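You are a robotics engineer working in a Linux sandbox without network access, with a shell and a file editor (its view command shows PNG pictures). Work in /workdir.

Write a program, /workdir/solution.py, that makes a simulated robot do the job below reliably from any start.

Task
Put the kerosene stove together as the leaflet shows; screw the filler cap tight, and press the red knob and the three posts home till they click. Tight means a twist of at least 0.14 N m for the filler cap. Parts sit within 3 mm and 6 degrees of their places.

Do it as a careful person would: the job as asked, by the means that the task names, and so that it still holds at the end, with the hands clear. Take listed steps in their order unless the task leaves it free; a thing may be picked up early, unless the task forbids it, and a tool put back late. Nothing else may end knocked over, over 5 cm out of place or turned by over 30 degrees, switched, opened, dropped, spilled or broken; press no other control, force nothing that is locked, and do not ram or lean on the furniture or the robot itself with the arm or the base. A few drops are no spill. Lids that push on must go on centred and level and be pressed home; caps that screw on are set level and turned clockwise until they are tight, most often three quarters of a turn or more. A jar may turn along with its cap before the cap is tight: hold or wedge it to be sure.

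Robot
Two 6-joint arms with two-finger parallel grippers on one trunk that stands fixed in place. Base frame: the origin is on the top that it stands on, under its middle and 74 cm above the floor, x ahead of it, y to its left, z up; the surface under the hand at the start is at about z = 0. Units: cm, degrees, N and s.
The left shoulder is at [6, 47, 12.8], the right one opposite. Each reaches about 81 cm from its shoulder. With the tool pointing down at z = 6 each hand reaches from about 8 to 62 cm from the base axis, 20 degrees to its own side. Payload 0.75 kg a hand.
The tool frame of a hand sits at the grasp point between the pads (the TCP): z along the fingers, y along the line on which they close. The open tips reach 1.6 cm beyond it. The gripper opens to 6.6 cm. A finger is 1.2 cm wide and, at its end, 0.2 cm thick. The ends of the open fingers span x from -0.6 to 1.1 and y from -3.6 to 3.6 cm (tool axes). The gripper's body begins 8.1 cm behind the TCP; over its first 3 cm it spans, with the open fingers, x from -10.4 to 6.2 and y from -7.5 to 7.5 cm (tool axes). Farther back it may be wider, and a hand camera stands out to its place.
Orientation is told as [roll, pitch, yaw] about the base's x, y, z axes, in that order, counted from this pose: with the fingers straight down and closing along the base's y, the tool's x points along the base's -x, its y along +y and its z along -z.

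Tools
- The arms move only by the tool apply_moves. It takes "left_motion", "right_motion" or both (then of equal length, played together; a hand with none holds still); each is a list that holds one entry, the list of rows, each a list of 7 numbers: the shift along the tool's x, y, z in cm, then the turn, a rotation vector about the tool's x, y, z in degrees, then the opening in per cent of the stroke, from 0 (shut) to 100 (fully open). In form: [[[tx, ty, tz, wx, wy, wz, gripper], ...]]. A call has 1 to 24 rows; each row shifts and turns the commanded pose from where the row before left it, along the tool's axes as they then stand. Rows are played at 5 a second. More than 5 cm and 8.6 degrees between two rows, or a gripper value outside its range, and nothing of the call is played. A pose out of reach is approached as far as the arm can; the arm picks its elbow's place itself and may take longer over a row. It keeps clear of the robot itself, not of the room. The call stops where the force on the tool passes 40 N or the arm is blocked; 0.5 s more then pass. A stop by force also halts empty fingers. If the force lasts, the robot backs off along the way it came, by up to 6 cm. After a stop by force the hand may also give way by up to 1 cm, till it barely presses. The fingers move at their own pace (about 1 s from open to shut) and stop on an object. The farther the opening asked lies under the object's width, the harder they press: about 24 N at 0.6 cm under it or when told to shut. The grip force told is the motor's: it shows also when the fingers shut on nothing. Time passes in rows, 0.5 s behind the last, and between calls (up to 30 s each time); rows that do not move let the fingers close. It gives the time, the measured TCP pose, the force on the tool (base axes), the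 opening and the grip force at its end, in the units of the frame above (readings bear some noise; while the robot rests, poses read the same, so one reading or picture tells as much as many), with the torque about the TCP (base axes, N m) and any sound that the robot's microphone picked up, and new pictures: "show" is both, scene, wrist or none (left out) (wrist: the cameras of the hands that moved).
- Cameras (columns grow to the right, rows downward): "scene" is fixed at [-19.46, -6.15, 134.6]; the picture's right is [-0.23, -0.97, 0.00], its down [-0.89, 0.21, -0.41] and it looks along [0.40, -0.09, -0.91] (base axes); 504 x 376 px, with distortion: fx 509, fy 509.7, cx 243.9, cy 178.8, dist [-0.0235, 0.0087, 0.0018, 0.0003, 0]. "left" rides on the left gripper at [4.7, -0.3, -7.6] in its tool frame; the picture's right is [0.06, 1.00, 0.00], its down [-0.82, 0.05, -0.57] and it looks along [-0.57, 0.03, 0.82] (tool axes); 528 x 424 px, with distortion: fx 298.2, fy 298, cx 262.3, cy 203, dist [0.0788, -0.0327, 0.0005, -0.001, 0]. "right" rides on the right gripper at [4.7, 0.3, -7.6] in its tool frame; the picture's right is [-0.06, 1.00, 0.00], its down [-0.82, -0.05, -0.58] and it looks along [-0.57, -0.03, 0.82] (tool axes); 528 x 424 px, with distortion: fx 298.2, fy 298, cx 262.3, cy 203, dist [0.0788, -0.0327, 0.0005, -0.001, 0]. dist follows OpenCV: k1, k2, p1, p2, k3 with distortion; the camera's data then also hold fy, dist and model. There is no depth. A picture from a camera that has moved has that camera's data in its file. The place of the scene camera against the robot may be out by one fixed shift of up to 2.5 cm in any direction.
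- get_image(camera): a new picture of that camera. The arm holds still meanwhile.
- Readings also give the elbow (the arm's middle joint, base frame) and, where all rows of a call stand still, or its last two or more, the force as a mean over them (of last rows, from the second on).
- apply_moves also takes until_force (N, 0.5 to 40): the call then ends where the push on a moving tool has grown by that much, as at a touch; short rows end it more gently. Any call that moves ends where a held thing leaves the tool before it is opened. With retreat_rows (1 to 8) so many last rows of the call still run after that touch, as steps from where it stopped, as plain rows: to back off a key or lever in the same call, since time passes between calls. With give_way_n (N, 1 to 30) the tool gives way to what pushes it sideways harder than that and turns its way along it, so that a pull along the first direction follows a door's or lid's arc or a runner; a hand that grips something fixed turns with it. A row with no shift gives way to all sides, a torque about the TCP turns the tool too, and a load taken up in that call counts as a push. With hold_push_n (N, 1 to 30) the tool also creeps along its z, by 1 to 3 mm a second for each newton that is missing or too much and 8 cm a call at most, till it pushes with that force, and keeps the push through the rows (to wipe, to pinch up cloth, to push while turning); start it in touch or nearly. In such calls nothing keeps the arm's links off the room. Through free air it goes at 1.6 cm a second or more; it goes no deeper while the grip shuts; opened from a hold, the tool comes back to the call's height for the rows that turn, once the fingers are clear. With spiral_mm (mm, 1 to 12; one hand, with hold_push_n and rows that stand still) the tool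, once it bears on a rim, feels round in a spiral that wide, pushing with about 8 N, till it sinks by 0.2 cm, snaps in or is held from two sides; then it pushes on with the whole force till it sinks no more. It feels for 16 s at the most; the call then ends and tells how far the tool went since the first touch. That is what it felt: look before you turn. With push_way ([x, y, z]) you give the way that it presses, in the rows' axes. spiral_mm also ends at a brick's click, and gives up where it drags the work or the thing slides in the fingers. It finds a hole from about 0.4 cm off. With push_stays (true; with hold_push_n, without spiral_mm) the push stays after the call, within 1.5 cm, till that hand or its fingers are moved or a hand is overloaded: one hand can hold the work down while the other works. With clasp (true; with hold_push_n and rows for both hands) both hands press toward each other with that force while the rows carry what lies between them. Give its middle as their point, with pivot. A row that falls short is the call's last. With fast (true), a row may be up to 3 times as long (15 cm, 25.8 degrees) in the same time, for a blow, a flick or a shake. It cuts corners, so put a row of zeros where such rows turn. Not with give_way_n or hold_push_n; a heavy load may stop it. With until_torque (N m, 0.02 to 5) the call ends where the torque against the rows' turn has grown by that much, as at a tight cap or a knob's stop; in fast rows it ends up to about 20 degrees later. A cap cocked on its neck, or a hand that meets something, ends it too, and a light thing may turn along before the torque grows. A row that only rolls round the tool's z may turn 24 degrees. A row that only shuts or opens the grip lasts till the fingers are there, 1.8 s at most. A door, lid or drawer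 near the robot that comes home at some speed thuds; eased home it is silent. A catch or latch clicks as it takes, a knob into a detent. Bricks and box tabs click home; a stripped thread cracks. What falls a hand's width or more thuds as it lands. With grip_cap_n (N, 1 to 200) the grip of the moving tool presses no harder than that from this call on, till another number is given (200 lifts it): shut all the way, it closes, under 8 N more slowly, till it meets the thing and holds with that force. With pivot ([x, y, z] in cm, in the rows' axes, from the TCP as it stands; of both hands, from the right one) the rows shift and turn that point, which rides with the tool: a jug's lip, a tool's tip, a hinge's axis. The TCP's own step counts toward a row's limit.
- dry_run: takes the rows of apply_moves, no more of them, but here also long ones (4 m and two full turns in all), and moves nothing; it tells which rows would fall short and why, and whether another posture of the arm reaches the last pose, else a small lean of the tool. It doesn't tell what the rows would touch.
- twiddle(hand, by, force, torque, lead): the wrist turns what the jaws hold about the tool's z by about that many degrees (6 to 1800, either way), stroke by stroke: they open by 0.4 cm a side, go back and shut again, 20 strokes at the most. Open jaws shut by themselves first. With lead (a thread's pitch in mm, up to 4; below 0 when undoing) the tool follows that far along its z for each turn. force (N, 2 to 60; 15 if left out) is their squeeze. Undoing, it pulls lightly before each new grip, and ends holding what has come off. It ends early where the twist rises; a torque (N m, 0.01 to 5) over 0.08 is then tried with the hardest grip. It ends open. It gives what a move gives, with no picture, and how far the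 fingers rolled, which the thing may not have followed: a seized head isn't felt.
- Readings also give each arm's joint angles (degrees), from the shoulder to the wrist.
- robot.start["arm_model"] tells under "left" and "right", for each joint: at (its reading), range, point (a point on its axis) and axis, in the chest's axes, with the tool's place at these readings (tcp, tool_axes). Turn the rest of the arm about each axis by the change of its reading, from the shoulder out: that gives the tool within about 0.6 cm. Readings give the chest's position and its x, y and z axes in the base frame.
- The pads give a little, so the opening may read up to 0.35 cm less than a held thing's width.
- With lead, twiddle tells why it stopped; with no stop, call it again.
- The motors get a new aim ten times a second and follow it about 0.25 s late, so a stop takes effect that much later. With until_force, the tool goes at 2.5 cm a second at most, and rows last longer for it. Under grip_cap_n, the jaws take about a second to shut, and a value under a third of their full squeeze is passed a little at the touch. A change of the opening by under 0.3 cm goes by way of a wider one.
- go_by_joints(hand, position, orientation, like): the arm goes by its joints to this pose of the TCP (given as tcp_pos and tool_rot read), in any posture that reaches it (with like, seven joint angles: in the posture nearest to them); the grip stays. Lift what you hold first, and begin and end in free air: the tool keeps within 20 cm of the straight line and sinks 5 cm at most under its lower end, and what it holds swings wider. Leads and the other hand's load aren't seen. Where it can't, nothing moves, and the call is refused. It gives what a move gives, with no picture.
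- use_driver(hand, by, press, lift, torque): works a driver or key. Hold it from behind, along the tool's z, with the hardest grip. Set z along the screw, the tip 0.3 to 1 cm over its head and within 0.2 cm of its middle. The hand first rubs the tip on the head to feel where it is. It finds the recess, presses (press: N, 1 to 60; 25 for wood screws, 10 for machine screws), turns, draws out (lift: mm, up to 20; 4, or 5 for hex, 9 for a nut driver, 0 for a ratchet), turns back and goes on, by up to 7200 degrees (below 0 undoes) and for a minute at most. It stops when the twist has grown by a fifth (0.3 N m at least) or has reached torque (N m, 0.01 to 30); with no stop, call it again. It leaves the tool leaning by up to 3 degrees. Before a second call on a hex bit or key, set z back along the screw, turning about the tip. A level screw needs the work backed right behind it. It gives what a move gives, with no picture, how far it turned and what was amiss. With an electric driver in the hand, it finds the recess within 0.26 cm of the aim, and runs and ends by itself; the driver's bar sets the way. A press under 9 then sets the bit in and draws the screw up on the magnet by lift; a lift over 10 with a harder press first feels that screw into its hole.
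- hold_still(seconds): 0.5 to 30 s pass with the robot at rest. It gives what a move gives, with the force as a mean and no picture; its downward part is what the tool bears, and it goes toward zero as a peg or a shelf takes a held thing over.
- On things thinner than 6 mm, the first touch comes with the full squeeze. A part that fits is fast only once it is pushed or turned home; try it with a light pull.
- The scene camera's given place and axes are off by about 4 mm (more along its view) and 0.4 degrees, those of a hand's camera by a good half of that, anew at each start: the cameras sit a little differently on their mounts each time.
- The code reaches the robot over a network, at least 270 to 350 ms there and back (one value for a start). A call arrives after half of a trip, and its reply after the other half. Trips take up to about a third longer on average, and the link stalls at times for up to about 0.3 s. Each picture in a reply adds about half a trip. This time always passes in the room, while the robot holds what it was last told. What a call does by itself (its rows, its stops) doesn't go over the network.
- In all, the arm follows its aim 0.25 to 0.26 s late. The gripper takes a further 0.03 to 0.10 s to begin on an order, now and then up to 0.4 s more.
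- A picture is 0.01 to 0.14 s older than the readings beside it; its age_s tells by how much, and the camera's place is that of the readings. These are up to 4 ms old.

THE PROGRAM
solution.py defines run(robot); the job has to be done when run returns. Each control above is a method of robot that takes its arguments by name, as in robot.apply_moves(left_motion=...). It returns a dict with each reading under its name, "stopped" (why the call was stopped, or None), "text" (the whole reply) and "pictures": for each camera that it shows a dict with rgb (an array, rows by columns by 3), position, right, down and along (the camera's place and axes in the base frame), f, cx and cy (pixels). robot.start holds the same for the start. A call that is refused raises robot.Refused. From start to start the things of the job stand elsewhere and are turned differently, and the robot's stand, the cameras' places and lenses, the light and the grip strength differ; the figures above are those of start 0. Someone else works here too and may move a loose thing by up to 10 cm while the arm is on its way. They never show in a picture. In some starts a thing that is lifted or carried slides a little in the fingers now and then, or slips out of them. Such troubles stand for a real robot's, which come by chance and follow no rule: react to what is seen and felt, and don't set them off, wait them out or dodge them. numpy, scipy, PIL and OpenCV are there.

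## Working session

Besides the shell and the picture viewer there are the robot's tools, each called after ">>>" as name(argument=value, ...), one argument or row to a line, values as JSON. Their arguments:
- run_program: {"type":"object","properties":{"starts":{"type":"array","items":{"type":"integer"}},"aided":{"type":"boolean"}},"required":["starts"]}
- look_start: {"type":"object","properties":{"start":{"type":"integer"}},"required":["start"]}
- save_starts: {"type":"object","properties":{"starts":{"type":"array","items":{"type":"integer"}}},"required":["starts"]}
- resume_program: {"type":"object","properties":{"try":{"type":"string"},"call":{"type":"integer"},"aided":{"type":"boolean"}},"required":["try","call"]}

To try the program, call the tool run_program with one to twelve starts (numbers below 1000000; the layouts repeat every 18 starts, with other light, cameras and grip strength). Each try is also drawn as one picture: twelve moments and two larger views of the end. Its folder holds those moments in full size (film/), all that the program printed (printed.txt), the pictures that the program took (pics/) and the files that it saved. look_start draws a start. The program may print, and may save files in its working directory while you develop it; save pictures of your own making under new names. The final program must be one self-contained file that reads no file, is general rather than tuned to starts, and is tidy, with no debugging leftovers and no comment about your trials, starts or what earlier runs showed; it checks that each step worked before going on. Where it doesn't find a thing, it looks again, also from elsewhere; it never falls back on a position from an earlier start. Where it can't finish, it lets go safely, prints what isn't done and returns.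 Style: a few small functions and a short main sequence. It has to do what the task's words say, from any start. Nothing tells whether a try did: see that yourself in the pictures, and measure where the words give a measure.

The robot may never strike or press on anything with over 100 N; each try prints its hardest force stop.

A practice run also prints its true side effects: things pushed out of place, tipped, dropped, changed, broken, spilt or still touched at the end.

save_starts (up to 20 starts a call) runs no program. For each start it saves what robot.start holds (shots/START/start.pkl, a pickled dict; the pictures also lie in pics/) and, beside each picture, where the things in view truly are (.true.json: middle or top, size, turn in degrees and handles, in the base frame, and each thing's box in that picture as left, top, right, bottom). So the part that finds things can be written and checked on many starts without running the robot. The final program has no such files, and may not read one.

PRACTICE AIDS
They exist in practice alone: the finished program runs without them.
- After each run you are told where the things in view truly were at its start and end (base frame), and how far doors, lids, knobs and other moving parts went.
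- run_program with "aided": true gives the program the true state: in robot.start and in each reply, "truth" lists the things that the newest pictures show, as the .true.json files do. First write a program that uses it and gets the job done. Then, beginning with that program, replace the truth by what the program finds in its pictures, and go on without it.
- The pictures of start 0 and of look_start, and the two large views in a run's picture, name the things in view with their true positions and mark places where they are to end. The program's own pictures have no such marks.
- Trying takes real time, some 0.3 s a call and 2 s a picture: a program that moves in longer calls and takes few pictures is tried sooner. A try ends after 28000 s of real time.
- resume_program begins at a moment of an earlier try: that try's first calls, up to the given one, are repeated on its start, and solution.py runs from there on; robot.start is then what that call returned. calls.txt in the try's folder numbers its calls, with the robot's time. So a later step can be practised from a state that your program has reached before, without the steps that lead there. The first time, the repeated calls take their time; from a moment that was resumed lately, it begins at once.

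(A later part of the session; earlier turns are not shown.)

```bash
cd /workdir && cat src/d_arm.py src/e_parts.py src/f_plan.py
```

```text
# ---------------------------------------------------------------- arms

JOINTS = [0, 1, 3, 4, 5, 6]
FRICTION = np.array([0.27, 0.45, 0.52, 0.18, 0.2, 0.25])   # how far each joint trails its command
YIELD = 0.115                                              # how far a joint gives to 1 N at a lever of 1 cm a degree
STROKE = 6.59


class Arm:
    """One arm: its joints, where its tool and camera truly are, and moves that allow for sag and friction."""

    def __init__(self, robot, side):
        self.robot, self.side = robot, side
        model, chest = robot.start["arm_model"][side], np.array(robot.start["chest position"])
        self.zero, self.limits, points, axes = (np.array(model[k], float)[JOINTS] for k in ("at", "range", "point", "axis"))
        self.points, self.axes = points + chest, axes / norm(axes, axis=1, keepdims=True)
        self.twists = np.array([np.r_[np.c_[np.cross(np.eye(3), a), np.cross(p, a)], np.zeros((1, 4))]
                                for p, a in zip(self.points, self.axes)])
        self.home = pose(*(model["tcp"] + chest))
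        self.home[:3, :3] = Rotation.from_matrix(np.transpose(model["tool_axes"])).as_matrix()
        self.errors = np.zeros(12)      # of the joints' zeros, then of the hand's mount
        self.base = np.eye(4)           # brings what this arm sees into line with the other
        self.sag = np.array([0, 0.7, 0.55, 0, 0.05, 0])
        self.opening, self.heard = STROKE, ""
        self.load, self.held = None, None   # the part in the fingers, and its pose in the tool frame
        self.read(robot.start)
        view = View(robot.start["pictures"][side])
        self.camera_mount, self.tool_mount = inv(self.reading) @ view.pose, np.eye(4)
        self.find_fingers(view)
        self.command, self.adrift, self.calibrated = self.reading, True, False

    def links(self, q):
        angles = np.radians(q - self.zero)[:, None, None]
        turns = np.eye(4) + np.sin(angles) * self.twists + (1 - np.cos(angles)) * self.twists @ self.twists
        return list(accumulate(turns, np.matmul))

    def forward(self, q):
        return self.links(q)[-1] @ self.home

    def slopes(self, q):
        """How the tool shifts and turns with each joint."""
        links = self.links(q)
        axes = np.array([link[:3, :3] @ axis for link, axis in zip(links, self.axes)])
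        levers = (links[-1] @ self.home)[:3, 3] - [apply(link, point) for link, point in zip(links, self.points)]
        return np.c_[np.radians(np.cross(axes, levers)), axes].T

    def inverse(self, T, q):
        for _ in range(25):
            now, slopes = self.forward(q), self.slopes(q)
            miss = np.r_[T[:3, 3] - now[:3, 3], now[:3, :3] @ between(now, T)[3:]]
            if abs(miss).max() < 1e-3:
                return q
            step = np.linalg.solve(slopes.T @ slopes + 1e-5 * np.eye(6), slopes.T @ miss)
            q = q + step * min(1, 40 / abs(step).max())
        raise OutOfReach("a pose is out of reach")

    def hand(self, q, errors=None):
        errors = self.errors if errors is None else errors
        return self.base @ self.forward(q + errors[:6]) @ pose(*errors[6:])

    def tool(self, q=None):
        return self.hand(self.q if q is None else q) @ self.tool_mount

    def solve(self, tool, near=None):
        """The joint readings at which the fingers truly are at this pose."""
        T = inv(self.base) @ tool @ inv(pose(*self.errors[6:]) @ self.tool_mount)
        if near is None:
            x, y, _ = apply(T, (0, 0, -20)) - self.points[1]
            q = self.inverse(T, np.array([self.axes[0, 2] * np.degrees(np.arctan2(y, x)), 10, 80, 0, 80, 0]))
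            q[5] = (q[5] + 180) % 360 - 180
        else:
            q = self.inverse(T, near + self.errors[:6])
        q = q - self.errors[:6]
        if (q < self.limits[:, 0] + 2).any() or (q > self.limits[:, 1] - 2).any():
            raise OutOfReach("a pose is beyond a joint's range")
        return q

    def read(self, reply):
        self.reply, self.width = reply, reply[self.side + "_width"]
        self.reading = pose(*reply[self.side + "_tcp_pos"]) @ DOWN
        self.reading[:3, :3] = Rotation.from_euler("xyz", reply[self.side + "_tool_rot"], degrees=True).as_matrix() @ DOWN[:3, :3]
        self.q = self.inverse(self.reading, np.array(reply[self.side + "_joint angles"], float)[JOINTS])

    def find_fingers(self, view):
        """Measures where the fingers are against the camera."""
        guess = view.pose @ inv(self.camera_mount)
        fits = [fit([view], finger_edges(self.width), guess, [0.3] * 6, start=guess @ pose(*shift), reaches=(6, 4, 3, 2, 1, 1))
                for shift in grid(0.3, 0.3)]
        self.tool_mount = inv(guess) @ max(fits, key=lambda found: found.score).pose

    def look(self):
        self.play([], show="wrist")
        view = View(self.reply["pictures"][self.side])
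        view.q, view.pose = self.q, self.hand(self.q) @ self.camera_mount
        view.mask_fingers(self.tool(), self.width)
        return view

    def settle(self):
        """Sets the command anew, in free air, after the robot has changed it by itself."""
        self.command, self.adrift = self.forward(self.q - self.sag), False
        angles = Rotation.from_matrix((self.command @ DOWN)[:3, :3]).as_euler("xyz", degrees=True)
        self.read(self.robot.go_by_joints(hand=self.side, position=self.command[:3, 3].tolist(), orientation=angles.tolist()))

    def allows(self, path):
        """Whether the robot can follow a path without meeting itself."""
        poses = [self.command] + [self.forward(q - self.sag) for q in path[::-(len(path) // 24 + 1)][::-1]]
        rows = [[*between(a, b).tolist(), 100] for a, b in zip(poses, poses[1:])]
        return "short" not in self.robot.dry_run(**{self.side + "_motion": [rows]})["text"]

    def send(self, rows, **options):
        """Plays rows at the present opening. Returns whether they ran to their end."""
        for first in range(0, len(rows), 24):
            batch = np.round(rows[first:first + 24], 5).tolist()
            motion = {self.side + "_motion": [[[*row, 100 * self.opening / STROKE] for row in batch]]}
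            self.read(self.robot.apply_moves(**motion, **options))
            self.heard += str(self.reply.get("heard", ""))
            whole = not self.reply["stopped"] and "short by" not in self.reply["text"]
            self.command = reduce(np.matmul, [pose(*row) for row in batch], self.command) if whole else self.reading
            self.adrift |= not whole
            if self.load and not self.holds(self.load):
                part, self.load = self.load, None
                part.pose, part.lost = None, True
                raise Trouble(f"the {part.name} has left the fingers")
            if not whole:
                return False
        return True

    def play(self, path, opening=None, rest=1, push=0.0, **options):
        """Leads the joints through a list of angles, a row for each, bearing down with so many newtons."""
        self.opening = self.opening if opening is None else min(opening, STROKE)
        command, rows = self.command, []
        for before, q in zip([self.q, *path], path):
            lead = FRICTION * np.clip((q - before) * len(path) / 0.12, -1, 1) - push * YIELD * self.slopes(q)[2]
            aim = self.forward(q - self.sag + lead)
            for left in range(int(max(norm(between(command, aim).reshape(2, 3), axis=1) / (4.9, 8.5))), -1, -1):
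                rows.append(between(command, aim) / (left + 1))
                command = command @ pose(*rows[-1])
        if not self.send(rows + [np.zeros(6)] * rest, **options):
            raise Trouble("the arm was stopped")
        note_play(self, rows, path)

    def straight(self, goal, pace=2.0, q=None):
        """The joint angles along the straight way to a pose, so many cm apart."""
        path = [self.q if q is None else q]
        start = self.tool(path[0])
        way = between(start, goal)
        rows = int(max(norm(way[:3]) / pace, norm(way[3:]) / 6)) + 1
        for row in range(1, rows + 1):
            path.append(self.solve(start @ pose(*way * row / rows), path[-1]))
        return path[1:]

    def line(self, goal, pace=2.0, **options):
        self.play(self.straight(goal, pace), **options)

    def press(self, force):
        """Shifts the command till the motors bear straight down with so many newtons."""
        excess = np.subtract(self.reply[self.side + "_force"], (0, 0, force))
        aim = self.forward(self.inverse(self.command, self.q) + YIELD * excess @ self.slopes(self.q)[:3])
        self.send([between(self.command, aim), *np.zeros((2, 6))])
        note("press", force, self.reply[self.side + "_force"], self.tool()[:3, 3])

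    def grip(self, opening):
        """Shuts the fingers as the arm stands, or takes the strain off the arm and opens them."""
        self.play([self.q] if opening else [], opening, rest=5)

    def holds(self, part):
        return max(part.width - 0.5, 0.07) < self.width < part.width + 0.5

    def load_pose(self):
        return self.tool() @ self.held

    def learn_sag(self, goal):
        self.sag = self.sag + 0.35 * np.clip(self.q - goal, -1.5, 1.5)


# ---------------------------------------------------------------- parts

@dataclass(eq=False)
class Part:
    name: str
    shape: Shape
    seat: np.ndarray = None     # its place, in the tank's frame
    depth: float = 0.0          # from the first touch down to the seat
    width: float = 0.0          # between the fingers
    level: float = 0.0          # of the pads' middle, above the part's foot
    offset: float = 0.0         # of the grip from the part's axis
    phase: float = 0.0          # the turn from the part's y axis to the line on which the fingers close
    symmetry: int = 0           # the least turn that leaves it the same; 0 where it is round
    clicks: bool = False
    bearer: "Part" = None       # what it lies on, where it lies loosely
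    hole: np.ndarray = None     # its place in the rack
    pose: np.ndarray = None     # where it was last seen
    lost: bool = True           # whether it has to be looked for
    placed: bool = False        # whether it stands on the stove
    shift: tuple = (0, 0)       # of a loose part from the tank's axis
    turned: float = 0.0         # how far it has been screwed on
    failures: int = 0

    def rest(self):
        """Where it stands on the stove, in the tank's frame."""
        return pose(*self.shift) @ self.seat


def all_parts(tank):
    """The parts in the leaflet's order."""
    plate = Part("plate", PLATE, pose(z=8.6), 1.5, 4.1, 1.5, phase=30, symmetry=60, bearer=tank)
    narrow = Part("narrow sleeve", sleeve(2.39, 2.12, 7.2), pose(z=8.88), 1.75, 4.8, 6.8, bearer=plate)
    return [Part("knob", rod(1.29, 0.03, 1.97), *around(7.9, [SPINDLE_ANGLE], 5.35), 1.05, 2.6, 1.25, clicks=True),
            Part("cap", rod(1.385, 0.05, 1.8), *around(7.9, [NECK_ANGLE], 5.8), 0.45, 2.8, 1.25),
            *(Part("tube", TUBE, seat, 1.8, 1.2, 3.7, hole=hole)
              for seat, hole in zip(around(3.4, WICK_ANGLES, 5.0), TUBE_HOLES)),
            plate,
            Part("shield", sleeve(6.06, 5.85, 6), pose(z=8.88), 0.45, 0.2, 5.3, offset=5.93, bearer=plate),
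            Part("wide sleeve", sleeve(4.61, 4.31, 7.2), pose(z=8.88), 0.35, 0.3, 6.5, offset=4.46, bearer=plate),
            narrow,
            Part("spreader", SPREADER, pose(z=15.45), 0.65, 1.6, 2.05, bearer=narrow),
            *(Part("post", POST, seat, 1.2, 1.2, 11.1, clicks=True, hole=hole)
              for seat, hole in zip(around(8.1, (60, 300, 180), 5.0), POST_HOLES)),
            Part("ring", RING, pose(z=17.15), 1.15, 5.2, 1.5, offset=6.75, phase=-90, symmetry=120)]


class Job:
    """What is known of the table, and the arms that work on it."""

    def __init__(self, robot):
        self.right, self.left = Arm(robot, "right"), Arm(robot, "left")
        self.tank, self.rack = Part("tank", TANK, symmetry=360), Part("rack", RACK)
        self.parts = all_parts(self.tank)
        self.fence, self.far, self.side = np.zeros((0, 3)), 0, 0

    def stove(self, *without):
        return sum((part.shape.at(part.rest()) for part in self.parts if part.placed and part not in without), TANK)

    def full_rack(self, without=None):
        return sum((part.shape.at(part.hole) for part in self.parts if part.hole is not None and part is not without), RACK)

    def shapes(self, without=None):
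        """The shape of each thing that stands on the table by itself."""
        loose = [part for part in self.parts
                 if part.hole is None and not part.placed and part not in (without, self.right.load, self.left.load)]
        return {self.tank: self.stove(without), self.rack: self.full_rack(without), **{part: part.shape for part in loose}}

    def things(self, without=None):
        """Shape and pose of all whose place is known."""
        return [(shape, thing.pose) for thing, shape in self.shapes(without).items() if not thing.lost]

    def obstacles(self, without=None):
        body = copies(ARM_BASE, [pose(*arm.points[0, :2]) for arm in (self.right, self.left)]) + rod(5, 0, 40)
        seen = [apply(thing.pose, shape.surface()) for thing, shape in self.shapes(without).items() if thing.pose is not None]
        return np.vstack([self.fence, body.surface(), *seen])

    def fence_in(self):
        """Keeps the hands over the ground that the parts take up: walls and the leaflet stand beyond it."""
        points = np.vstack([apply(T, shape.surface()) for shape, T in self.things()])
        self.far, self.side = max(self.far, points[:, 0].max() + 3), min(self.side, points[:, 1].min() - 2)
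        self.fence = np.array([(self.far + 0.2 * z, y, z) for y in range(-75, 40, 4) for z in range(2, 28, 4)]
                              + [(x, self.side, z) for x in range(0, 65, 4) for z in range(2, 45, 4)])


# ---------------------------------------------------------------- planning

PAD = pose(0.27, 0, 0.8)    # the middle of the pads, in the tool frame
PARKED = np.array([0, -3, 83, 0, 100, 0])


def clearance(arm, q, width, obstacles):
    """How far the arm and its load are from the obstacles."""
    tool, links = arm.tool(q), arm.links(q)
    local = apply(inv(tool), obstacles)
    local = local[norm(local, axis=1) < 26]
    gaps = [body_gap(local, width), 2.5 * finger_gap(local, width)]
    elbow, wrist = apply(links[2], arm.points[2]), apply(links[4], arm.points[4])
    for a, b in (((arm.points[1] + elbow) / 2, elbow), (elbow, wrist), (wrist, apply(tool, (0, 0, -13)))):
        along = np.clip((obstacles - a) @ (b - a) / norm(b - a) ** 2, 0, 1)
        gaps.append(norm(obstacles - a - np.outer(along, b - a), axis=1) - 3.5)
    return min(np.min(gap, initial=9) for gap in gaps)


def load_clearance(arm, q, obstacles):
    if not arm.load:
        return 9
    radius, top = arm.load.shape.size()
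    local = apply(inv(arm.tool(q) @ arm.held), obstacles)
    return np.maximum(norm(local[:, :2], axis=1) - radius, abs(local[:, 2] - top / 2) - top / 2).min()


def strain(arm, tool, width, obstacles, headroom=4):
    """How awkward it is to work at a pose and above it: near things, stretched, folded or twisted."""
    try:
        q = arm.solve(tool)
        elbow = min(q[2], arm.solve(raised(tool, headroom), q)[2])
    except OutOfReach:
        return np.inf
    gap = clearance(arm, q, width, obstacles)
    bends = np.maximum([(60 - elbow) / 20, (q[2] - 145) / 10, (35 - q[4]) / 15, (abs(q[5]) - 130) / 25], 0)
    return np.inf if gap < 0 or elbow < 24 else 12 * np.exp(-gap / 0.9) + bends @ bends + abs(q[5]) / 200


def gape(part):
    return min(part.width + 1.8, STROKE)


def grips(part):
    """Poses of the tool in the part's frame, with what each one's lean costs. A post's foot has to stay in sight."""
    for lean, flip in product(range(-16, 41, 8), (0, 180) if part.offset else (0,)):
        level = min(part.level, 3.1 / np.sin(np.radians(max(lean, 1)))) if part.name == "post" else part.level
        at = pose(rz=part.phase) @ pose(0, part.offset, level, rz=flip)
        yield at @ pose(ry=-lean) @ DOWN @ inv(PAD), ((lean - 8) / (20 if lean > 0 else 12)) ** 2


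def headroom(job, part):
    """The height over its seat at which a part is brought in."""
    return max(job.stove().size()[1] + 1.5 - part.seat[2, 3], part.depth + 3)


def turns(job, arm, part, place, grip, width):
    """The poses of a part that look the same at a place, each with its cost, those first that are easy to reach and see."""
    obstacles, stove, options = job.obstacles(part), job.stove().at(job.tank.pose), []
    on_stove = norm((job.tank.pose - place)[:2, 3]) < 9
    for angle in range(0, 360, part.symmetry or 15):
        T = place @ pose(rz=angle)
        tool, inward = T @ grip, (job.tank.pose - T)[:2, 3]
        hidden = part.width < 3 and stove.hides(apply(T, [(0, 0, part.depth + 0.2)]), apply(tool, arm.camera_mount[:3, 3]))[0]
        behind = max(inward @ tool[:2, 0], 0) * on_stove
        options.append((strain(arm, tool, width, obstacles, headroom(job, part) if on_stove else 4) + 3 * hidden + 0.15 * behind, T))
    return sorted(options, key=lambda option: option[0])


def grip_options(job, arm, part, goal):
    """The ways to take a part from where it is to a goal, the easiest first: cost, grip and the part's pose."""
    options = []
    for grip, cost in grips(part):
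        takes = turns(job, arm, part, part.pose, grip, gape(part))[:4]
        if takes[0][0] < np.inf:
            put = turns(job, arm, part, goal, grip, part.width + 0.7)[0][0]
            options += [(cost + take + put, grip, start) for take, start in takes if take + put < np.inf]
    return sorted(options, key=lambda option: option[0])


def routes(job, arm, goal):
    """Clear ways to a goal of the joints, the best first. The shoulder lifts the arm over what stands between."""
    obstacles, options = job.obstacles(), []
    way = np.linspace(0, 1, 201)[:, None]
    hump = np.clip(np.minimum(way, 1 - way) / 0.25, 0, 1)
    progress = (1 - np.cos(np.pi * np.clip(1.25 * way - 0.125, 0, 1))) / 2
    for lift in range(0, 43, 6):
        path = arm.q + (goal - arm.q) * progress - hump * (0, lift, 0, 0, 0, 0)
        rows = np.r_[0, np.cumsum(norm(np.diff(path, axis=0) / (4.5, 4.5, 6, 8, 7, 8), axis=1))]
        even = np.linspace(0, rows[-1], int(rows[-1]) + 3)[1:]
        path = np.transpose([np.interp(even, rows, angles) for angles in path.T])
        gaps = np.array([min(clearance(arm, q, arm.opening, obstacles), load_clearance(arm, q, obstacles)) for q in path])
        if gaps.min() > min(gaps[0] - 0.01, gaps[-1] - 0.01, 0.3):
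            low = sum(max(20 - arm.tool(q)[2, 3], 0) for q in path) * (not arm.load)
            options.append((np.exp(-gaps).sum() + lift / 30 + low / 30, list(path)))
    return [path for _, path in sorted(options, key=lambda option: option[0])]


def travel(job, arm, goal, beyond=()):
    """Goes to a goal of the joints, if the robot can get there and go on through the angles beyond."""
    if arm.adrift:
        arm.settle()
    for path in routes(job, arm, goal)[:3] if clearance(arm, goal, arm.opening, job.obstacles()) > 0 else ():
        if arm.allows(path + list(beyond)):
            arm.play(path)
            arm.learn_sag(goal)
            return True
    return False


def go(job, arm, goal):
    if not travel(job, arm, goal):
        raise Trouble("there is no clear way")
```

```bash
cd /workdir && cat src/g_find.py src/h_handle.py
```

```text
# ---------------------------------------------------------------- finding things

CLEAR = 0.36    # the least score of a fit that is believed
FREE = (1.5, 1.5, 1.5, 4, 4, 4)
LOOKOUTS = ([(waist, -3, 83, 0, 121, 0) for waist in (-20, 0, 20, 40, 60, 80)]
            + [(waist, 23, 52, 0, 111, 0) for waist in (75, 60, 45, 20, -10)])
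STANDPOINTS = [(30, -40, -10, 0), (27, 10, -15, -15), (30, 30, 20, 15), (26, 0, 0, 10),
               (27, 80, 0, -18), (26, 60, 25, 0), (26, -30, 25, 0), (27, -75, 5, 18)]
TABLE = np.stack(np.meshgrid(np.arange(6, 62, 0.5), np.arange(-76, 36, 0.5), [0], indexing="ij"), -1)[:, :, 0]


def camera_at(arm, target, distance, azimuth, lean, roll=0.0):
    """The tool's pose from which the camera sees a point, just beyond the fingertips. Azimuth 0 leans to the shoulder."""
    x, y = np.subtract(target[:2], arm.points[0, :2])
    T = pose(*target, rz=np.degrees(np.arctan2(y, x)) + azimuth) @ pose(ry=-lean) @ pose(rx=roll) @ DOWN
    return T @ pose(*(distance * np.array([0.42, 0, -0.91]) - (4.7, 0, -7.6)))


def adjust(arm, thing, sightings):
    """Finds the arm's errors, and the pose of a thing, that best explain the sightings. Returns what is left over."""
    scale = np.r_[[1.5] * 6, [0.3] * 3, [2.0] * 3, 3, 3, 10]
    floor = np.diag(np.square([0.03, 0.03, 0.05, 0.12, 0.12, 0.12]))
    roots = [np.linalg.cholesky(inv(inv(weight + 1e-3 * np.eye(6)) + floor)).T for _, _, weight in sightings]

    def place(x):
        return thing.pose @ pose(x[12], x[13], rz=x[14])

    def misses(y):
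        x = y * scale
        seen = [root @ between(arm.hand(q, x[:12]) @ arm.camera_mount @ T, place(x)) for (q, T, _), root in zip(sightings, roots)]
        return np.r_[np.ravel(seen), y]
    found = least_squares(misses, np.r_[arm.errors, 0, 0, 0] / scale, loss="soft_l1", f_scale=2)
    arm.errors, thing.pose = found.x[:12] * scale[:12], place(found.x * scale)
    note("adjust", arm.errors, thing.pose[:2, 3], heading(thing.pose), "rms", np.sqrt(np.mean(found.fun[:-15] ** 2)))
    return np.sqrt(np.mean(found.fun[:-15] ** 2))


def calibrate(job, arm, thing):
    """Looks at a thing from several sides to learn how far the arm truly is from its readings."""
    shape, known, sightings, misses = job.shapes()[thing], thing.pose, [], 0
    for standpoint in STANDPOINTS:
        with suppress(Trouble):
            go(job, arm, arm.solve(camera_at(arm, apply(thing.pose, (0, 0, 5)), *standpoint)))
            view = arm.look()
            found = search([view], shape, thing.pose, 6 if len(sightings) < 2 else 3, (-6, -2, 2, 6), spread=FREE)
            found = fit([view], shape, found.pose, FREE, reaches=(10, 8, 6, 4, 3, 2, 1.5, 1, 1))
            note_view(f"cal {found.score:.2f}", view, (shape, found.pose))
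            if found.score > 0.4:
                sightings.append((view.q, inv(view.pose) @ found.pose, found.weight))
                misses = adjust(arm, thing, sightings)
    if misses > 1.5 or len(sightings) < (6 if arm is job.right else 2):
        arm.errors, thing.pose, thing.lost = np.zeros(12), known, True
        raise Trouble(f"the {thing.name} has moved or was not seen clearly")
    if arm is job.left:
        arm.base, thing.pose = known @ inv(thing.pose), known
    arm.calibrated = True


def chart(views, shape, z=0.0):
    """How well the views bear out a shape at each spot of the table."""
    def score(tile):
        middle = tile.mean((0, 1))
        seeing = [view for view in views if view.share(tile[::9, ::9]) > 0]
        return support(seeing, shape, raised(pose(*middle), z), (tile - middle).reshape(-1, 3), pitch=1).reshape(tile.shape[:2])
    return np.block([[score(tile) for tile in np.split(strip, 8, axis=1)] for strip in np.split(TABLE, 4)])


def peaks(scores, count):
    for _ in range(count):
        best = TABLE[np.unravel_index(np.argmax(scores), scores.shape)]
        scores = np.where(norm(TABLE - best, axis=2) < 2.5, -1, scores)
        yield pose(*best)


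def best_fit(views, shape, guesses, radius=0.5, turns=(0,), others=(), spread=LYING):
    """The best fit near any of the guesses, each in the three views that show most of it."""
    fits = [search(sorted(views, key=lambda view: -view.share(apply(T, shape.surface())))[:3], shape, T, radius, turns, others, spread)
            for T in guesses]
    merits = [found.score * support(views, shape, found.pose, np.zeros((1, 3)), others)[0] for found in fits]
    note("   fits", [(round(float(f.score), 2), round(float(m), 3), *f.pose[:2, 3].round().astype(int).tolist()) for f, m in zip(fits, merits)])
    return upright(fits[np.argmax(merits)].pose, guesses[0][2, 3]) if max(merits, default=0) > 0.085 else None


def redness(views, points, percentile=50):
    """The ratio of red to green that the views show at some points."""
    colours = np.vstack([(0, 0, 0), *(view.rgb[v, u][shown] for view in views for v, u, shown in [view.lookup(view.pixels(points))])])
    return np.percentile((colours[:, 0] + 10) / (colours[:, 1] + 10), percentile)


def find(job, views, part, shape):
    """Searches the whole table for a part, with bare wood round it, where nothing else is known to stand."""
    scores, (radius, top), wood = chart(views, shape), shape.size(), redness(views, TABLE[20:70:4, 30:170:4])
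    for other, T in job.things(part) + [(ARM_BASE, pose(*arm.points[0])) for arm in (job.right, job.left)]:
        scores[norm((TABLE - T[:3, 3])[..., :2], axis=2) < min(other.size()[0], 9) + 0.8 * radius] = -1
    guesses = [T for T in peaks(scores, 3 if radius > 6 else 10)
               if redness(views, apply(T, rod(radius + 2, 0, 0).surface())) > 0.9 * wood
               and (redness(views, apply(T, grid(0.9, 0.3) + (0, 0, top)), 90) > 1.3 * wood) == (part.name == "knob")]
    return best_fit(views, shape, guesses[:5], turns=range(0, part.symmetry or 1, 5), others=job.things(part))


def find_rack(job, views):
    """Searches for the pattern in which the tubes and posts stand."""
    parts = [part for part in job.parts if part.hole is not None]
    if not parts:
        return None
    charts, options = {name: chart(views, shape, 0.5) for name, shape in {part.name: part.shape for part in parts}.items()}, []
    for angle in range(0, 360, 3):
        steps = [np.rint(-2 * (pose(rz=angle) @ part.hole)[:2, 3]).astype(int) for part in parts]
        scores = sum(np.roll(charts[part.name], step, axis=(0, 1)) for part, step in zip(parts, steps))
        options.append((scores.max(), next(peaks(scores, 1)) @ pose(rz=angle)))
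    options.sort(key=lambda option: -option[0])
    return best_fit(views, job.full_rack(), [T for _, T in options[:4]])


def look_round(job, arm, offset):
    """Pictures of the whole table, from the lookouts shifted by some joint angles."""
    views = []
    for angles in LOOKOUTS:
        if travel(job, arm, np.add(angles, offset)):
            views.append(arm.look())
            if arm.load:
                views[-1].mask_shape(arm.load.shape, arm.load_pose())
    return views


def calibrate_on_tank(job, arm, views):
    sightings = (best_fit([view], TANK, list(peaks(chart([view], TANK), 1)), 1, range(0, 360, 5), spread=FREE)
                 for view in sorted(views, key=lambda view: -view.share(grid(12, 2) + (33, -22, 5))))
    job.tank.pose = next((T for T in sightings if T is not None), None)
    if job.tank.pose is None:
        raise Trouble("the tank was not found")
    calibrate(job, arm, job.tank)
    for view in views:
        view.pose = arm.hand(view.q) @ arm.camera_mount


def locate_all(job, views):
    """Checks each thing where it was, then searches for the others, the largest first."""
    shapes = job.shapes()
    for thing, shape in shapes.items():
        found = None if thing.pose is None else best_fit(views, shape, [thing.pose], 1.5, (-4, 0, 4))
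        thing.pose, thing.lost = thing.pose if found is None else found, found is None
    for thing, shape in sorted(shapes.items(), key=lambda item: -item[1].size()[0]):
        if thing.lost:
            found = find_rack(job, views) if thing is job.rack else find(job, views, thing, shape)
            thing.pose, thing.lost = thing.pose if found is None else found, found is None
        note("survey", thing.name, None if thing.lost else (thing.pose[:2, 3], round(heading(thing.pose))))


def survey(job):
    """Looks over the table, and again from elsewhere if a thing is missing. The first time, it calibrates the arm."""
    arm, views = job.right, []
    for offset in ((0, 0, 0, 0, 0, 0), (10, 0, 0, 0, -8, 0)):
        views += look_round(job, arm, offset)
        if not arm.calibrated:
            calibrate_on_tank(job, arm, views)
        locate_all(job, views)
        if not any(thing.lost for thing in job.shapes()):
            break
    note_views(views, *job.things())
    if not job.tank.lost:
        job.fence_in()


# ---------------------------------------------------------------- picking

def backed_off(tool, distance):
    way = np.array([0, 0, 1]) - tool[:3, 2]
    return pose(*distance * way / norm(way)) @ tool


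def sight_rack(job, view):
    """Measures the rack. Its pattern repeats, so places farther off are tried too."""
    near, far = (search([view], job.full_rack(), job.rack.pose, radius, (-4, 0, 4)) for radius in (2, 10))
    found = far if far.score > 1.15 * near.score and far.points > near.points / 2 else near
    note("rack", found.score, found.points, between(job.rack.pose, found.pose), "far", far.score)
    job.rack.lost = found.score < 0.28
    if job.rack.lost:
        raise Trouble("the rack is not where it was")
    job.rack.pose = upright(found.pose, 0)
    return found.pose


def sight(job, arm, part):
    """Measures a part from close by."""
    view = arm.look()
    if part.hole is not None:
        rack = sight_rack(job, view)
        guess = rack @ part.hole @ pose(rz=heading(part.pose) - heading(rack))
        found = fit([view], part.shape, guess, (0.05, 0.05, 0.03, 1.5, 1.5, 0.1), [(job.full_rack(part), rack)])
    else:
        radius, spread = (2.5, LYING) if part.pose[2, 3] < 1 else (0.7, (0.5, 0.5, 0.3, 2, 2, 3))
        found = search([view], part.shape, part.pose, radius, (-8, -4, 0, 4, 8) if part.symmetry else (0,), job.things(part), spread)
    note("found", found.score, found.points, between(part.pose, found.pose))
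    note_view(f"pre {part.name} {found.score:.2f}", view, (part.shape, found.pose), *job.things(part)[:2])
    moved, part.pose, part.lost = norm((found.pose - part.pose)[:3, 3]), found.pose, found.score < CLEAR
    if part.lost or moved > 2:
        raise Trouble(f"the {part.name} is not where it was")


def approach(job, arm, part, options):
    """Goes near a part for the first grip that leaves the robot room, passing over some after failures. Returns that grip."""
    first = 2 * max(part.failures - 1, 0)
    for _, grip, start in options[first:] + options[:first]:
        with suppress(OutOfReach):
            goal, inward = arm.solve(backed_off(start @ grip, 6)), arm.points[0, :2] - start[:2, 3]
            note("grasp", part.name, "cost", _, "lean", 180 - tilt(grip), "heading", heading(start), start[:3, 3])
            if travel(job, arm, goal, beyond=arm.straight(pose(*inward / norm(inward), -0.3) @ start @ grip, 3, goal)):
                part.pose = start
                return grip
    raise Trouble(f"the {part.name} is out of reach")


def grasp(job, arm, part, options):
    """Takes a part and lifts it."""
    grip = approach(job, arm, part, options)
    sight(job, arm, part)
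    tool = part.pose @ grip
    arm.line(backed_off(tool, 3), opening=gape(part), until_force=14)
    arm.learn_sag(arm.solve(backed_off(tool, 3), arm.q))
    arm.line(tool, pace=1, until_force=14)
    note("at grip", between(tool, arm.tool()))
    arm.grip(0)
    note("closed", arm.width, arm.reply[arm.side + "_grip_force"], "off", between(tool, arm.tool()))
    if not arm.holds(part):
        arm.grip(gape(part))
        raise Trouble(f"the fingers missed the {part.name}")
    held = inv(arm.tool()) @ part.pose
    arm.load, arm.held, part.hole = part, pose(y=-(held @ grip @ PAD)[1, 3]) @ held, None
    arm.line(raised(arm.tool(), 4), pace=1)


def measure_load(arm, view, others=()):
    """Finds from a picture how the part sits in the fingers, also after it has slid down or swung."""
    part, guess, pad = arm.load, arm.load_pose(), upright(arm.tool() @ PAD)
    view = view.unmasked() if part.shape.size()[0] < part.width / 2 + 0.1 else view
    axis, loose = ((0, 0, 0.25), (0.1, 0.05, 1, 1, 2, 3)) if part.offset else ((0, 1, 0), (0.3, 0.05, 1, 1, 15, 1.5))
    swung = [pad @ pose(0, 0, 0, *np.multiply(axis, angle)) @ inv(pad) @ guess for angle in range(-16, 17, 2)]
    slides = np.outer(np.arange(-1, 3 if part.name == "post" else 1.3, 0.1), (0, 0, -1))
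    starts = likeliest([view], part.shape, swung, slides, others, 0.25)
    kept = fit([view], part.shape, guess, (0.15, 0.05, 0.2, 1, 3, 2), others, guess, inv(guess) @ pad, (6, 4, 3, 2, 1.5, 1, 1))
    slid = max((fit([view], part.shape, guess, loose, others, start, inv(guess) @ pad) for start in starts[:8]),
               key=lambda found: found.score - norm(between(pad, found.pose @ inv(guess) @ pad) / (15, 50, 30, 450, 400, 450)))
    found = slid if slid.score > kept.score + 0.06 else kept
    note("load", found.score, found.points, between(pad, found.pose @ inv(guess) @ pad), "kept", kept.score, "slid", slid.score)
    arm.held = inv(arm.tool()) @ found.pose


def release(arm):
    """Opens the fingers, and draws them up and back to where the camera sees the part."""
    part, tool = arm.load, arm.tool()
    part.pose, arm.load = arm.load_pose(), None
    arm.grip(part.width + 0.7)
    arm.line(raised(arm.tool(), 3.2))
    arm.line(backed_off(tool, 7), opening=STROKE)


def set_down(job, arm, place):
    """Stands the held part on the table."""
    place = turns(job, arm, arm.load, place, inv(arm.held), gape(arm.load))[0][1]
    go(job, arm, arm.solve(raised(place, 4) @ inv(arm.held)))
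    measure_load(arm, arm.look())
    arm.line(raised(place, 0.8) @ inv(arm.held))
    for height in np.arange(0.3, -1.3, -0.3):
        arm.line(raised(place, height) @ inv(arm.held))
        note("set down", height, arm.load_pose()[2, 3], arm.reply[arm.side + "_force"])
        if arm.reply[arm.side + "_force"][2] > 5:
            break
    part = arm.load
    release(arm)
    part.pose = upright(part.pose, 0)


def free_spots(job, part, arm):
    """Places on the table with room for a part, those first that this arm and the right arm reach best."""
    spots, obstacles = TABLE[::4, ::4].reshape(-1, 3), job.obstacles(part)
    room = np.array([norm(obstacles[:, :2] - spot[:2], axis=1).min() for spot in spots]) - part.shape.size()[0]
    reach = [norm(spots[:, :2] - hand.points[0, :2], axis=1) for hand in (job.right, arm)]
    cost = np.maximum(reach[0] - 45, 0) ** 2 + np.maximum(reach[1] - 50, 0) ** 2 + 15 * np.maximum(9 - room, 0) ** 2
    return [pose(*spots[i]) for i in np.argsort(cost) if room[i] > 3 and 15 < spots[i, 0] < 52 and -60 < spots[i, 1] < 20]


def put_down(job, arm):
    """Stands what the hand holds, if anything, on a free spot."""
    for spot in free_spots(job, arm.load, arm)[:20:4] if arm.load else ():
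        with suppress(Trouble):
            if arm.load:
                set_down(job, arm, spot)


def park(job, arm):
    put_down(job, arm)
    go(job, arm, PARKED)


def pass_over(job, part):
    """The left arm stands a part where the right arm can take it."""
    arm = job.left
    go(job, job.right, PARKED)
    if not arm.calibrated:
        calibrate(job, arm, job.rack)
    for spot in free_spots(job, part, arm)[:12:3]:
        options = grip_options(job, arm, part, spot)
        note("spot", spot[:2, 3], [option[0] for option in options[:1]])
        if options:
            grasp(job, arm, part, options)
            set_down(job, arm, spot)
            break
    go(job, arm, PARKED)


def fetch(job, part):
    """Gets a part into the right hand."""
    if part.hole is not None:
        part.pose = job.rack.pose @ part.hole
    seat = job.tank.pose @ part.seat
    options = grip_options(job, job.right, part, seat)
    if part.hole is None and norm(part.pose[:2, 3] - job.right.points[0, :2]) > 58 and not (options and options[0][0] < 7):
        pass_over(job, part)
        options = grip_options(job, job.right, part, seat)
    grasp(job, job.right, part, options)
```

```bash
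cd /workdir && cat src/i_fit.py src/z_notes.py; cat build.py
```

```text
# ---------------------------------------------------------------- fitting

TIGHT = 0.14    # N m
PITCH = 0.18    # of the cap's thread


def find_stove(job, view, part, at):
    """The pose of the stove as a picture shows it beside a part that stands or hangs at a pose."""
    stove, others, spread = job.stove(part), [(part.shape, at)], (0.2, 0.2, 0.08, 0.15, 0.15, 0.7)
    found = fit([view], stove, job.tank.pose, spread, others)
    if found.points < 80:
        return job.tank.pose
    moved = search([view], stove, job.tank.pose, 2, (0,) if found.score > 0.4 else (-6, -3, 0, 3, 6), others, spread)
    found = moved if moved.score > 1.15 * found.score else found
    note("stove", found.score, found.points, between(job.tank.pose, found.pose))
    note_view(f"{part.name} {found.score:.2f} {found.points}", view, (part.shape, at), (stove, found.pose))
    job.tank.lost = found.score < 0.3
    if job.tank.lost:
        raise Trouble("the stove is not where it was")
    job.tank.pose = upright(found.pose, 0)
    return found.pose


def trim(arm, seat):
    """Brings the held part over its seat by the wrist alone, whose joints have the least friction."""
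    def miss(q):
        now = arm.tool(q) @ arm.held
        return np.r_[(seat - now)[:2, 3], 0.05 * between(now, seat)[5]]
    for _ in range(6):
        note("trim", miss(arm.q), "tilt", between(seat, arm.load_pose())[3:5], "z", (arm.load_pose() - seat)[2, 3])
        if norm(miss(arm.q)) < 0.06:
            break
        slopes = np.transpose([miss(arm.q) - miss(arm.q + step) for step in np.eye(6)[3:]])
        step = np.linalg.solve(slopes.T @ slopes + 1e-4 * np.eye(3), slopes.T @ miss(arm.q))
        arm.play([arm.q + np.r_[0, 0, 0, np.clip(0.8 * step, -2, 2)]])


def bring_over(job, arm):
    """Carries the held part over the stove, and turns its seat to suit. The plate would hide the tubes, so it stops short first."""
    part = arm.load
    for cost, seat in turns(job, arm, part, job.tank.pose @ part.seat, inv(arm.held), part.width + 0.7)[:6]:
        part.seat, above = inv(job.tank.pose) @ seat, pose(z=headroom(job, part))
        with suppress(OutOfReach):
            if part.name == "plate" and travel(job, arm, arm.solve(raised(above @ seat, 4) @ inv(arm.held) @ pose(9))):
                find_stove(job, arm.look(), part, arm.load_pose())
            if cost < np.inf and travel(job, arm, arm.solve(above @ job.tank.pose @ part.seat @ inv(arm.held))):
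                return
    raise Trouble(f"the {part.name} cannot be brought to its seat")


def hover(job, arm):
    """Brings the held part, level and centred, to just above its seat. Returns the seat."""
    part = arm.load
    bring_over(job, arm)
    part.shift = (part.bearer or part).shift
    for gap in (2.0, 0.45, 0.45, 0.45):
        view = arm.look()
        measure_load(arm, view, [(job.stove(), job.tank.pose)])
        seat = upright(find_stove(job, view, part, arm.load_pose()) @ part.rest())
        miss = between(raised(seat, part.depth + 0.45), arm.load_pose())
        if (abs(miss) < (0.35, 0.35, 0.35, 1.2, 1.2, 2)).all():
            break
        goal = raised(seat, part.depth + gap) @ inv(arm.held)
        arm.line(goal)
        arm.learn_sag(arm.solve(goal, arm.q))
    trim(arm, seat)
    return seat


def lower(arm, seat, height, push=0.0):
    """Takes the held part straight down to a height over its seat. Returns the height at which it is held up, if it is."""
    arm.line(pose(*(raised(seat, height) - arm.load_pose())[:3, 3]) @ arm.tool(), pace=0.4, push=push)
    note("lower", height, push, "rel", between(seat, arm.load_pose()), "F", arm.reply["right_force"], "w", arm.width)
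    reached = (arm.load_pose() - seat)[2, 3]
    return reached if arm.reply[arm.side + "_force"][2] > 4.5 or reached > height + 0.35 else -np.inf


def press_home(arm, seat):
    arm.heard = ""
    lower(arm, seat, 0, push=4)
    for force in range(8, 21, 3):
        if "snap" not in arm.heard:
            arm.press(force)
    if "snap" not in arm.heard:
        raise Trouble(f"the {arm.load.name} has not clicked")


def lay_loosely(arm, seat):
    """Centres a part on the tank's axis without bearing down on it, which would shift those below."""
    trim(arm, seat)
    if lower(arm, seat, 0.15) > 0.33:
        raise Trouble(f"the {arm.load.name} has not gone home")
    trim(arm, seat @ inv(arm.load.rest()) @ arm.load.seat)


def put_on(job, arm):
    """Seats the held part and lets go of it."""
    part = arm.load
    seat = hover(job, arm)
    if part.depth > 0.8 and lower(arm, seat, part.depth - 0.55) > part.depth - 0.35:
        raise Trouble(f"the {part.name} has caught on a rim")
    if part.clicks:
        press_home(arm, seat)
    elif part.bearer:
        lay_loosely(arm, seat)
    else:
        if part.depth > 0.8:
            lower(arm, seat, 0.3)
            trim(arm, seat)
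        if lower(arm, seat, -0.1, push=1) > 0.33:
            raise Trouble(f"the {part.name} has not gone home")
    part.placed = True
    release(arm)


def measure_burner(job, view, stove):
    """Measures how far the loose parts lie from the tank's axis. Returns the pose of the tank itself."""
    loose = [part for part in job.parts if part.placed and part.bearer]
    covers = [(part.shape, stove @ part.rest()) for part in loose]
    tank = fit([view], job.stove(*loose), stove, (0.3, 0.3, 0.2, 0.5, 0.5, 2), covers).pose
    for part in loose:
        found = fit([view], part.shape, stove @ part.rest(), (0.15, 0.15, 0.05, 0.2, 0.2, 0.5), [(job.stove(part), tank)])
        note("   burner", part.name, found.score, found.points, between(tank @ pose(z=part.seat[2, 3]), found.pose)[:5])
        part.shift = (inv(tank) @ found.pose)[:2, 3]
    job.tank.pose = upright(tank, 0)
    note("   tank", tank[:3, 3], heading(tank), tilt(tank))
    return tank


def is_seated(job, view, part):
    """Measures a part that should stand in its seat."""
    stove = find_stove(job, view, part, job.tank.pose @ part.seat)
    if part.bearer:
        stove = measure_burner(job, view, stove)
    seat = stove @ part.seat
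    found = fit([view], part.shape, seat, (0.15, 0.15, 0.3, 2, 2, 2), [(job.stove(part), stove)], reaches=(8, 6, 4, 3, 2, 1, 1))
    miss = between(seat, found.pose)
    note("check", found.score, found.points, miss)
    note_view(f"check {found.score:.2f}", view, (part.shape, found.pose), (job.stove(part), stove))
    part.pose, part.lost = found.pose, found.score < 0.3
    return not part.lost and norm(miss[:2]) < 0.25 and miss[2] < 0.35 and norm(miss[3:5]) < 3


def check(job, arm, part):
    """Looks whether a part stands in its seat, from other sides too if it doesn't seem to."""
    for azimuth in (0, -45, 45):
        target = (job.tank.pose @ pose(z=9), 26) if part.bearer else (job.tank.pose @ part.seat @ pose(z=part.level), 18)
        if azimuth or part.bearer:
            with suppress(Trouble):
                go(job, arm, arm.solve(camera_at(arm, target[0][:3, 3], target[1], azimuth, 10)))
        if is_seated(job, arm.look(), part):
            note_truth(arm, part)
            return
    note_truth(arm, part)
    part.placed = False
    raise Trouble(f"the {part.name} does not sit in its place")


def cap_grip(arm, cap, wrist, height=0.0):
    """The joint angles at which the fingers are round the cap, with the wrist turned about so far."""
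    middle = apply(cap.pose, (0, 0, cap.level + height))
    x, y = middle[:2] - arm.points[0, :2]
    return arm.solve(pose(*middle, rz=np.degrees(np.arctan2(y, x)) - wrist) @ DOWN @ inv(PAD))


def sweep(arm, cap, start, end, height=0.0, push=0.0):
    """Turns the fingers about the cap's axis. Returns the torque against a clockwise turn at the end."""
    wrists = np.linspace(start, end, abs(end - start) // 8 + 2)[1:]
    arm.play([cap_grip(arm, cap, wrist, height) for wrist in wrists], rest=2, push=push)
    note("twist", end, arm.reply["right_moment"][2], arm.reply["right_force"], arm.width, (arm.tool() - arm.tool(cap_grip(arm, cap, end, height)))[:3, 3])
    return arm.reply[arm.side + "_moment"][2]


def centre_on(arm, cap):
    """Measures the cap between the open fingers, and brings them to its middle."""
    found = search([arm.look()], cap.shape, cap.pose, 0.6, spread=(0.3, 0.3, 0.15, 0.3, 0.3, 1))
    note("centre", found.score, found.points, (found.pose - cap.pose)[:3, 3], found.pose[2, 3])
    if found.score < 0.3:
        raise Trouble("the cap is not between the fingers")
    cap.pose = upright(found.pose)
    for _ in range(3):
        miss = between(arm.tool(cap_grip(arm, cap, -140)), arm.tool())
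        note("miss", miss)
        if norm(miss[:2]) > 0.12:
            arm.play([cap_grip(arm, cap, -140)])


def stroke(arm, cap, friction):
    """Grips the cap and turns it, step by step. Returns whether it has stood fast while the fingers slid round it."""
    centre_on(arm, cap)
    arm.grip(0)
    fast = []
    for wrist in range(-102, 165, 38):
        fast.append(sweep(arm, cap, wrist - 38, wrist, push=3) > friction + TIGHT)
        if not any(fast):
            cap.turned += 38
            cap.pose = raised(cap.pose, -PITCH * 38 / 360)
        if sum(fast[-3:]) == 2:
            break
    stands = sum(fast[-3:]) == 2
    if stands and cap.turned < 200:
        sweep(arm, cap, wrist, -165)
        arm.grip(cap.width + 1.4)
        cap.turned, cap.placed = 0, False
        raise Trouble("the cap has jammed")
    arm.grip(cap.width + 1.4)
    if not stands:
        sweep(arm, cap, wrist, -140, 0.1)
    return stands


def screw_tight(job, arm, cap):
    go(job, arm, cap_grip(arm, cap, -165, 3))
    friction = np.mean([sweep(arm, cap, wrist, wrist + 8, 3) for wrist in (-164, -156, -148)])
    arm.line(arm.tool(cap_grip(arm, cap, -140)), pace=0.8, opening=cap.width + 1.4)
    tight = any(stroke(arm, cap, friction) for _ in range(8))
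    arm.line(raised(arm.tool(), 6), opening=STROKE)
    if not tight:
        raise Trouble("the cap has not come tight")
    cap.seat[2, 3] = 5.3
    check(job, arm, cap)


# ---------------------------------------------------------------- the job

def draw_back(job):
    """Lifts the hands out of whatever they were doing, and parks the left one."""
    for arm in (job.right, job.left):
        with suppress(Trouble):
            if arm.tool()[2, 3] < 22:
                arm.line(raised(arm.tool(), 4), pace=1)
            if not arm.load:
                arm.grip(STROKE)
    park(job, job.left)


def missing(job, part):
    return [thing for thing in job.shapes() if thing.lost and thing in (job.tank, part if part.hole is None else job.rack)]


def assemble(job, part):
    """Fits one part. It tries again when a step has not worked, in the end with a new grip."""
    arm = job.right
    while True:
        try:
            if missing(job, part):
                survey(job)
            if missing(job, part):
                raise Trouble(f"the {missing(job, part)[0].name} was not found")
            if not part.placed:
                if not arm.load:
                    fetch(job, part)
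                put_on(job, arm)
            check(job, arm, part)
            if part.name == "cap":
                screw_tight(job, arm, part)
            return
        except Trouble as trouble:
            note("TROUBLE", trouble)
            part.failures += 1
            if part.failures == 10:
                raise
            draw_back(job)
            if part.failures in (5, 8):
                put_down(job, arm)


def run(robot):
    job = Job(robot)
    to_do = list(job.parts)
    try:
        park(job, job.left)
        while to_do:
            note_checkpoint(job, to_do[0].name)
            assemble(job, to_do[0])
            to_do.pop(0)
    except (Trouble, robot.Refused) as trouble:
        print(f"Stopped: {trouble}. Not fitted: {', '.join(part.name for part in to_do)}.")
    for arm in (job.left, job.right):
        with suppress(Trouble, robot.Refused):
            park(job, arm)
# ---- development only
import os, pickle, time, traceback
np.set_printoptions(precision=2, suppress=True, linewidth=220)
_LOG = []; _STATE = dict(n=0, clock=0.0, file=None, calls=0)
def note(*words):
    if _STATE['file'] is None: _STATE['file'] = open('log.txt', 'w')
    print(f"[{_STATE['calls']} {_STATE['clock']:.0f}]", *[round(float(w), 2) if isinstance(w, (float, np.floating)) else w for w in words], file=_STATE['file'], flush=True)
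def overlay(view, items, scale=2, others=()):
    im = (255 * (view.rgb[..., ::-1] / 255.) ** .7)
    im = cv2.resize((im * np.where(view.free, 1, .75)[..., None]).astype(np.uint8), None, fx=scale, fy=scale, interpolation=cv2.INTER_CUBIC)
    for k, (shape, T) in enumerate(items):
        uv = view.pixels(view.outline(shape, T, [*others, *[i for j, i in enumerate(items) if j != k]])[0]); uv = uv[view.lookup(uv)[2]]
        for u, v in uv: cv2.circle(im, (int(((u + .5) * scale - .5) * 16), int(((v + .5) * scale - .5) * 16)), 13, [(0, 0, 255), (255, 0, 255), (255, 255, 0), (0, 255, 255)][k % 4], -1, cv2.LINE_AA, 4)
    return np.ascontiguousarray(im[::-1, ::-1]) if view.rgb.shape[1] == 528 else im
def note_view(name, view, *items, others=()):
    os.makedirs('ov', exist_ok=True); _STATE['n'] += 1
    im = overlay(view, items, others=others); cv2.putText(im, f"{_STATE['n']} {name}", (5, 25), 0, .9, (0, 255, 255), 2)
    cv2.imwrite(f"ov/{_STATE['n']:03d}.jpg", im, [cv2.IMWRITE_JPEG_QUALITY, 88]); note('view', _STATE['n'], name)
    _LOG.append(dict(view=name, n=_STATE['n'], call=_STATE['calls'], pose=view.pose, free=np.packbits(view.free), items=[T for _, T in items]))
def note_data(name, **data): _LOG.append(dict(data=name, call=_STATE['calls'], **data))
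class Spy:
    def __init__(s, robot): s.robot, s.start, s.Refused = robot, robot.start, robot.Refused; _LOG.append(dict(start=robot.start))
    def __getattr__(s, name):
        def call(**kw):
            r = getattr(s.robot, name)(**kw); _STATE['calls'] += 1; _STATE['clock'] = r.get('clock', _STATE['clock'])
            _LOG.append(dict(call=_STATE['calls'], name=name, kw=kw, r={k: ({c: {a: b for a, b in p.items() if a != 'rgb'} for c, p in v.items()} if k == 'pictures' else v) for k, v in r.items()}))
            extra = [l for l in r['text'].split('\n') if l and not l.startswith(('clock', 'left_', 'right_', 'chest', 'right joints', 'left joints'))]
            if extra and name != 'get_image' and r['text'] != 'every row is in reach': note('  >>', name, ' | '.join(extra)[:600])
            return r
        return call
def note_run(main, robot):
    t, c = time.time(), time.process_time()
    try: main(Spy(robot))
    except Exception: note(traceback.format_exc()); print(traceback.format_exc()[-600:])
    finally:
        note('real', time.time() - t, 'cpu', time.process_time() - c); pickle.dump(_LOG, open('log.pkl', 'wb'))
def note_play(arm, rows, path):
    if len(path): note("   play", len(rows), "miss", arm.q - path[-1], "cm", (arm.forward(arm.q) - arm.forward(path[-1]))[:3, 3], "w", arm.width, "F", arm.reply[arm.side + "_force"])
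def note_views(views, *items):
    for v in views: note_view('survey', v, *items)
def note_checkpoint(job, name):
    os.makedirs('cp', exist_ok=True)
    def arm(a): return dict(vars(a), robot=None, reply={k: v for k, v in a.reply.items() if k != 'pictures'}, load=None if a.load is None else job.parts.index(a.load))
    state = {k: ([dict(vars(p), shape=None, bearer=None) for p in v] if k == 'parts' else dict(vars(v), shape=None) if isinstance(v, Part) else arm(v) if isinstance(v, Arm) else v) for k, v in vars(job).items()}
    pickle.dump(state, open(f"cp/{_STATE['calls']}.pkl", 'wb')); note('CHECKPOINT', _STATE['calls'], name)
def restore(robot, path):
    state = pickle.load(open(path, 'rb')); job = Job.__new__(Job); vars(job).update(state)
    job.tank, job.rack = Part('tank', TANK, symmetry=360), Part('rack', RACK); job.parts = all_parts(job.tank)
    for side in ('right', 'left'):
        a = Arm.__new__(Arm); vars(a).update(state[side]); a.robot = robot; a.base = getattr(a, 'base', np.eye(4)); setattr(job, side, a)
        if a.load is not None: a.load = job.parts[a.load]
    for p, d in zip([job.tank, job.rack, *job.parts], [state['tank'], state['rack'], *state['parts']]):
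        p.pose, p.hole, p.placed, p.seat, p.lost, p.turned = d['pose'], d['hole'], d.get('placed', d.get('fitted')), d['seat'], d.get('lost', d['pose'] is None), d.get('turned', 0); p.shift = d.get('shift', (0, 0))
    if 'far' not in state: job.far = job.side = 0
    return job
def note_truth(arm, part, look=False):
    if 'truth' not in arm.robot.start: return
    if look: arm.look()
    T = arm.reply.get('truth') or []
    note('truth', [(t['name'], *t['centre'][:2], t['foot_top_z'][0], t['tilt'], t['yaw']) for t in T if 'tank' in t['name'] or (part.name in t['name'] and (part.pose is None or norm(np.subtract(t['centre'][:2], part.pose[:2, 3])) < 3))])
import sys,glob,re
# build.py [extra files] -> solution.py with notes;  build.py final -> clean solution.py; always writes dev/lib.py
core=''.join(open(f).read() for f in sorted(glob.glob('/workdir/src/[a-y]_*.py')))
notes=open('/workdir/src/z_notes.py').read()
open('/workdir/dev/lib.py','w').write(core+notes)
if sys.argv[1:]==['final']:
    text=''.join(l for l in core.splitlines(True) if not re.match(r'\s*note(_\w+)?\(',l)).rstrip()+'\n'
    open('/workdir/solution.py','w').write(text)
elif sys.argv[1:]!=['lib']:
    text=core+notes+''.join(open(f).read() for f in sys.argv[1:])+'\n_main = run\ndef run(robot): note_run(_main, robot)\n'
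    open('/workdir/solution.py','w').write(text)
```

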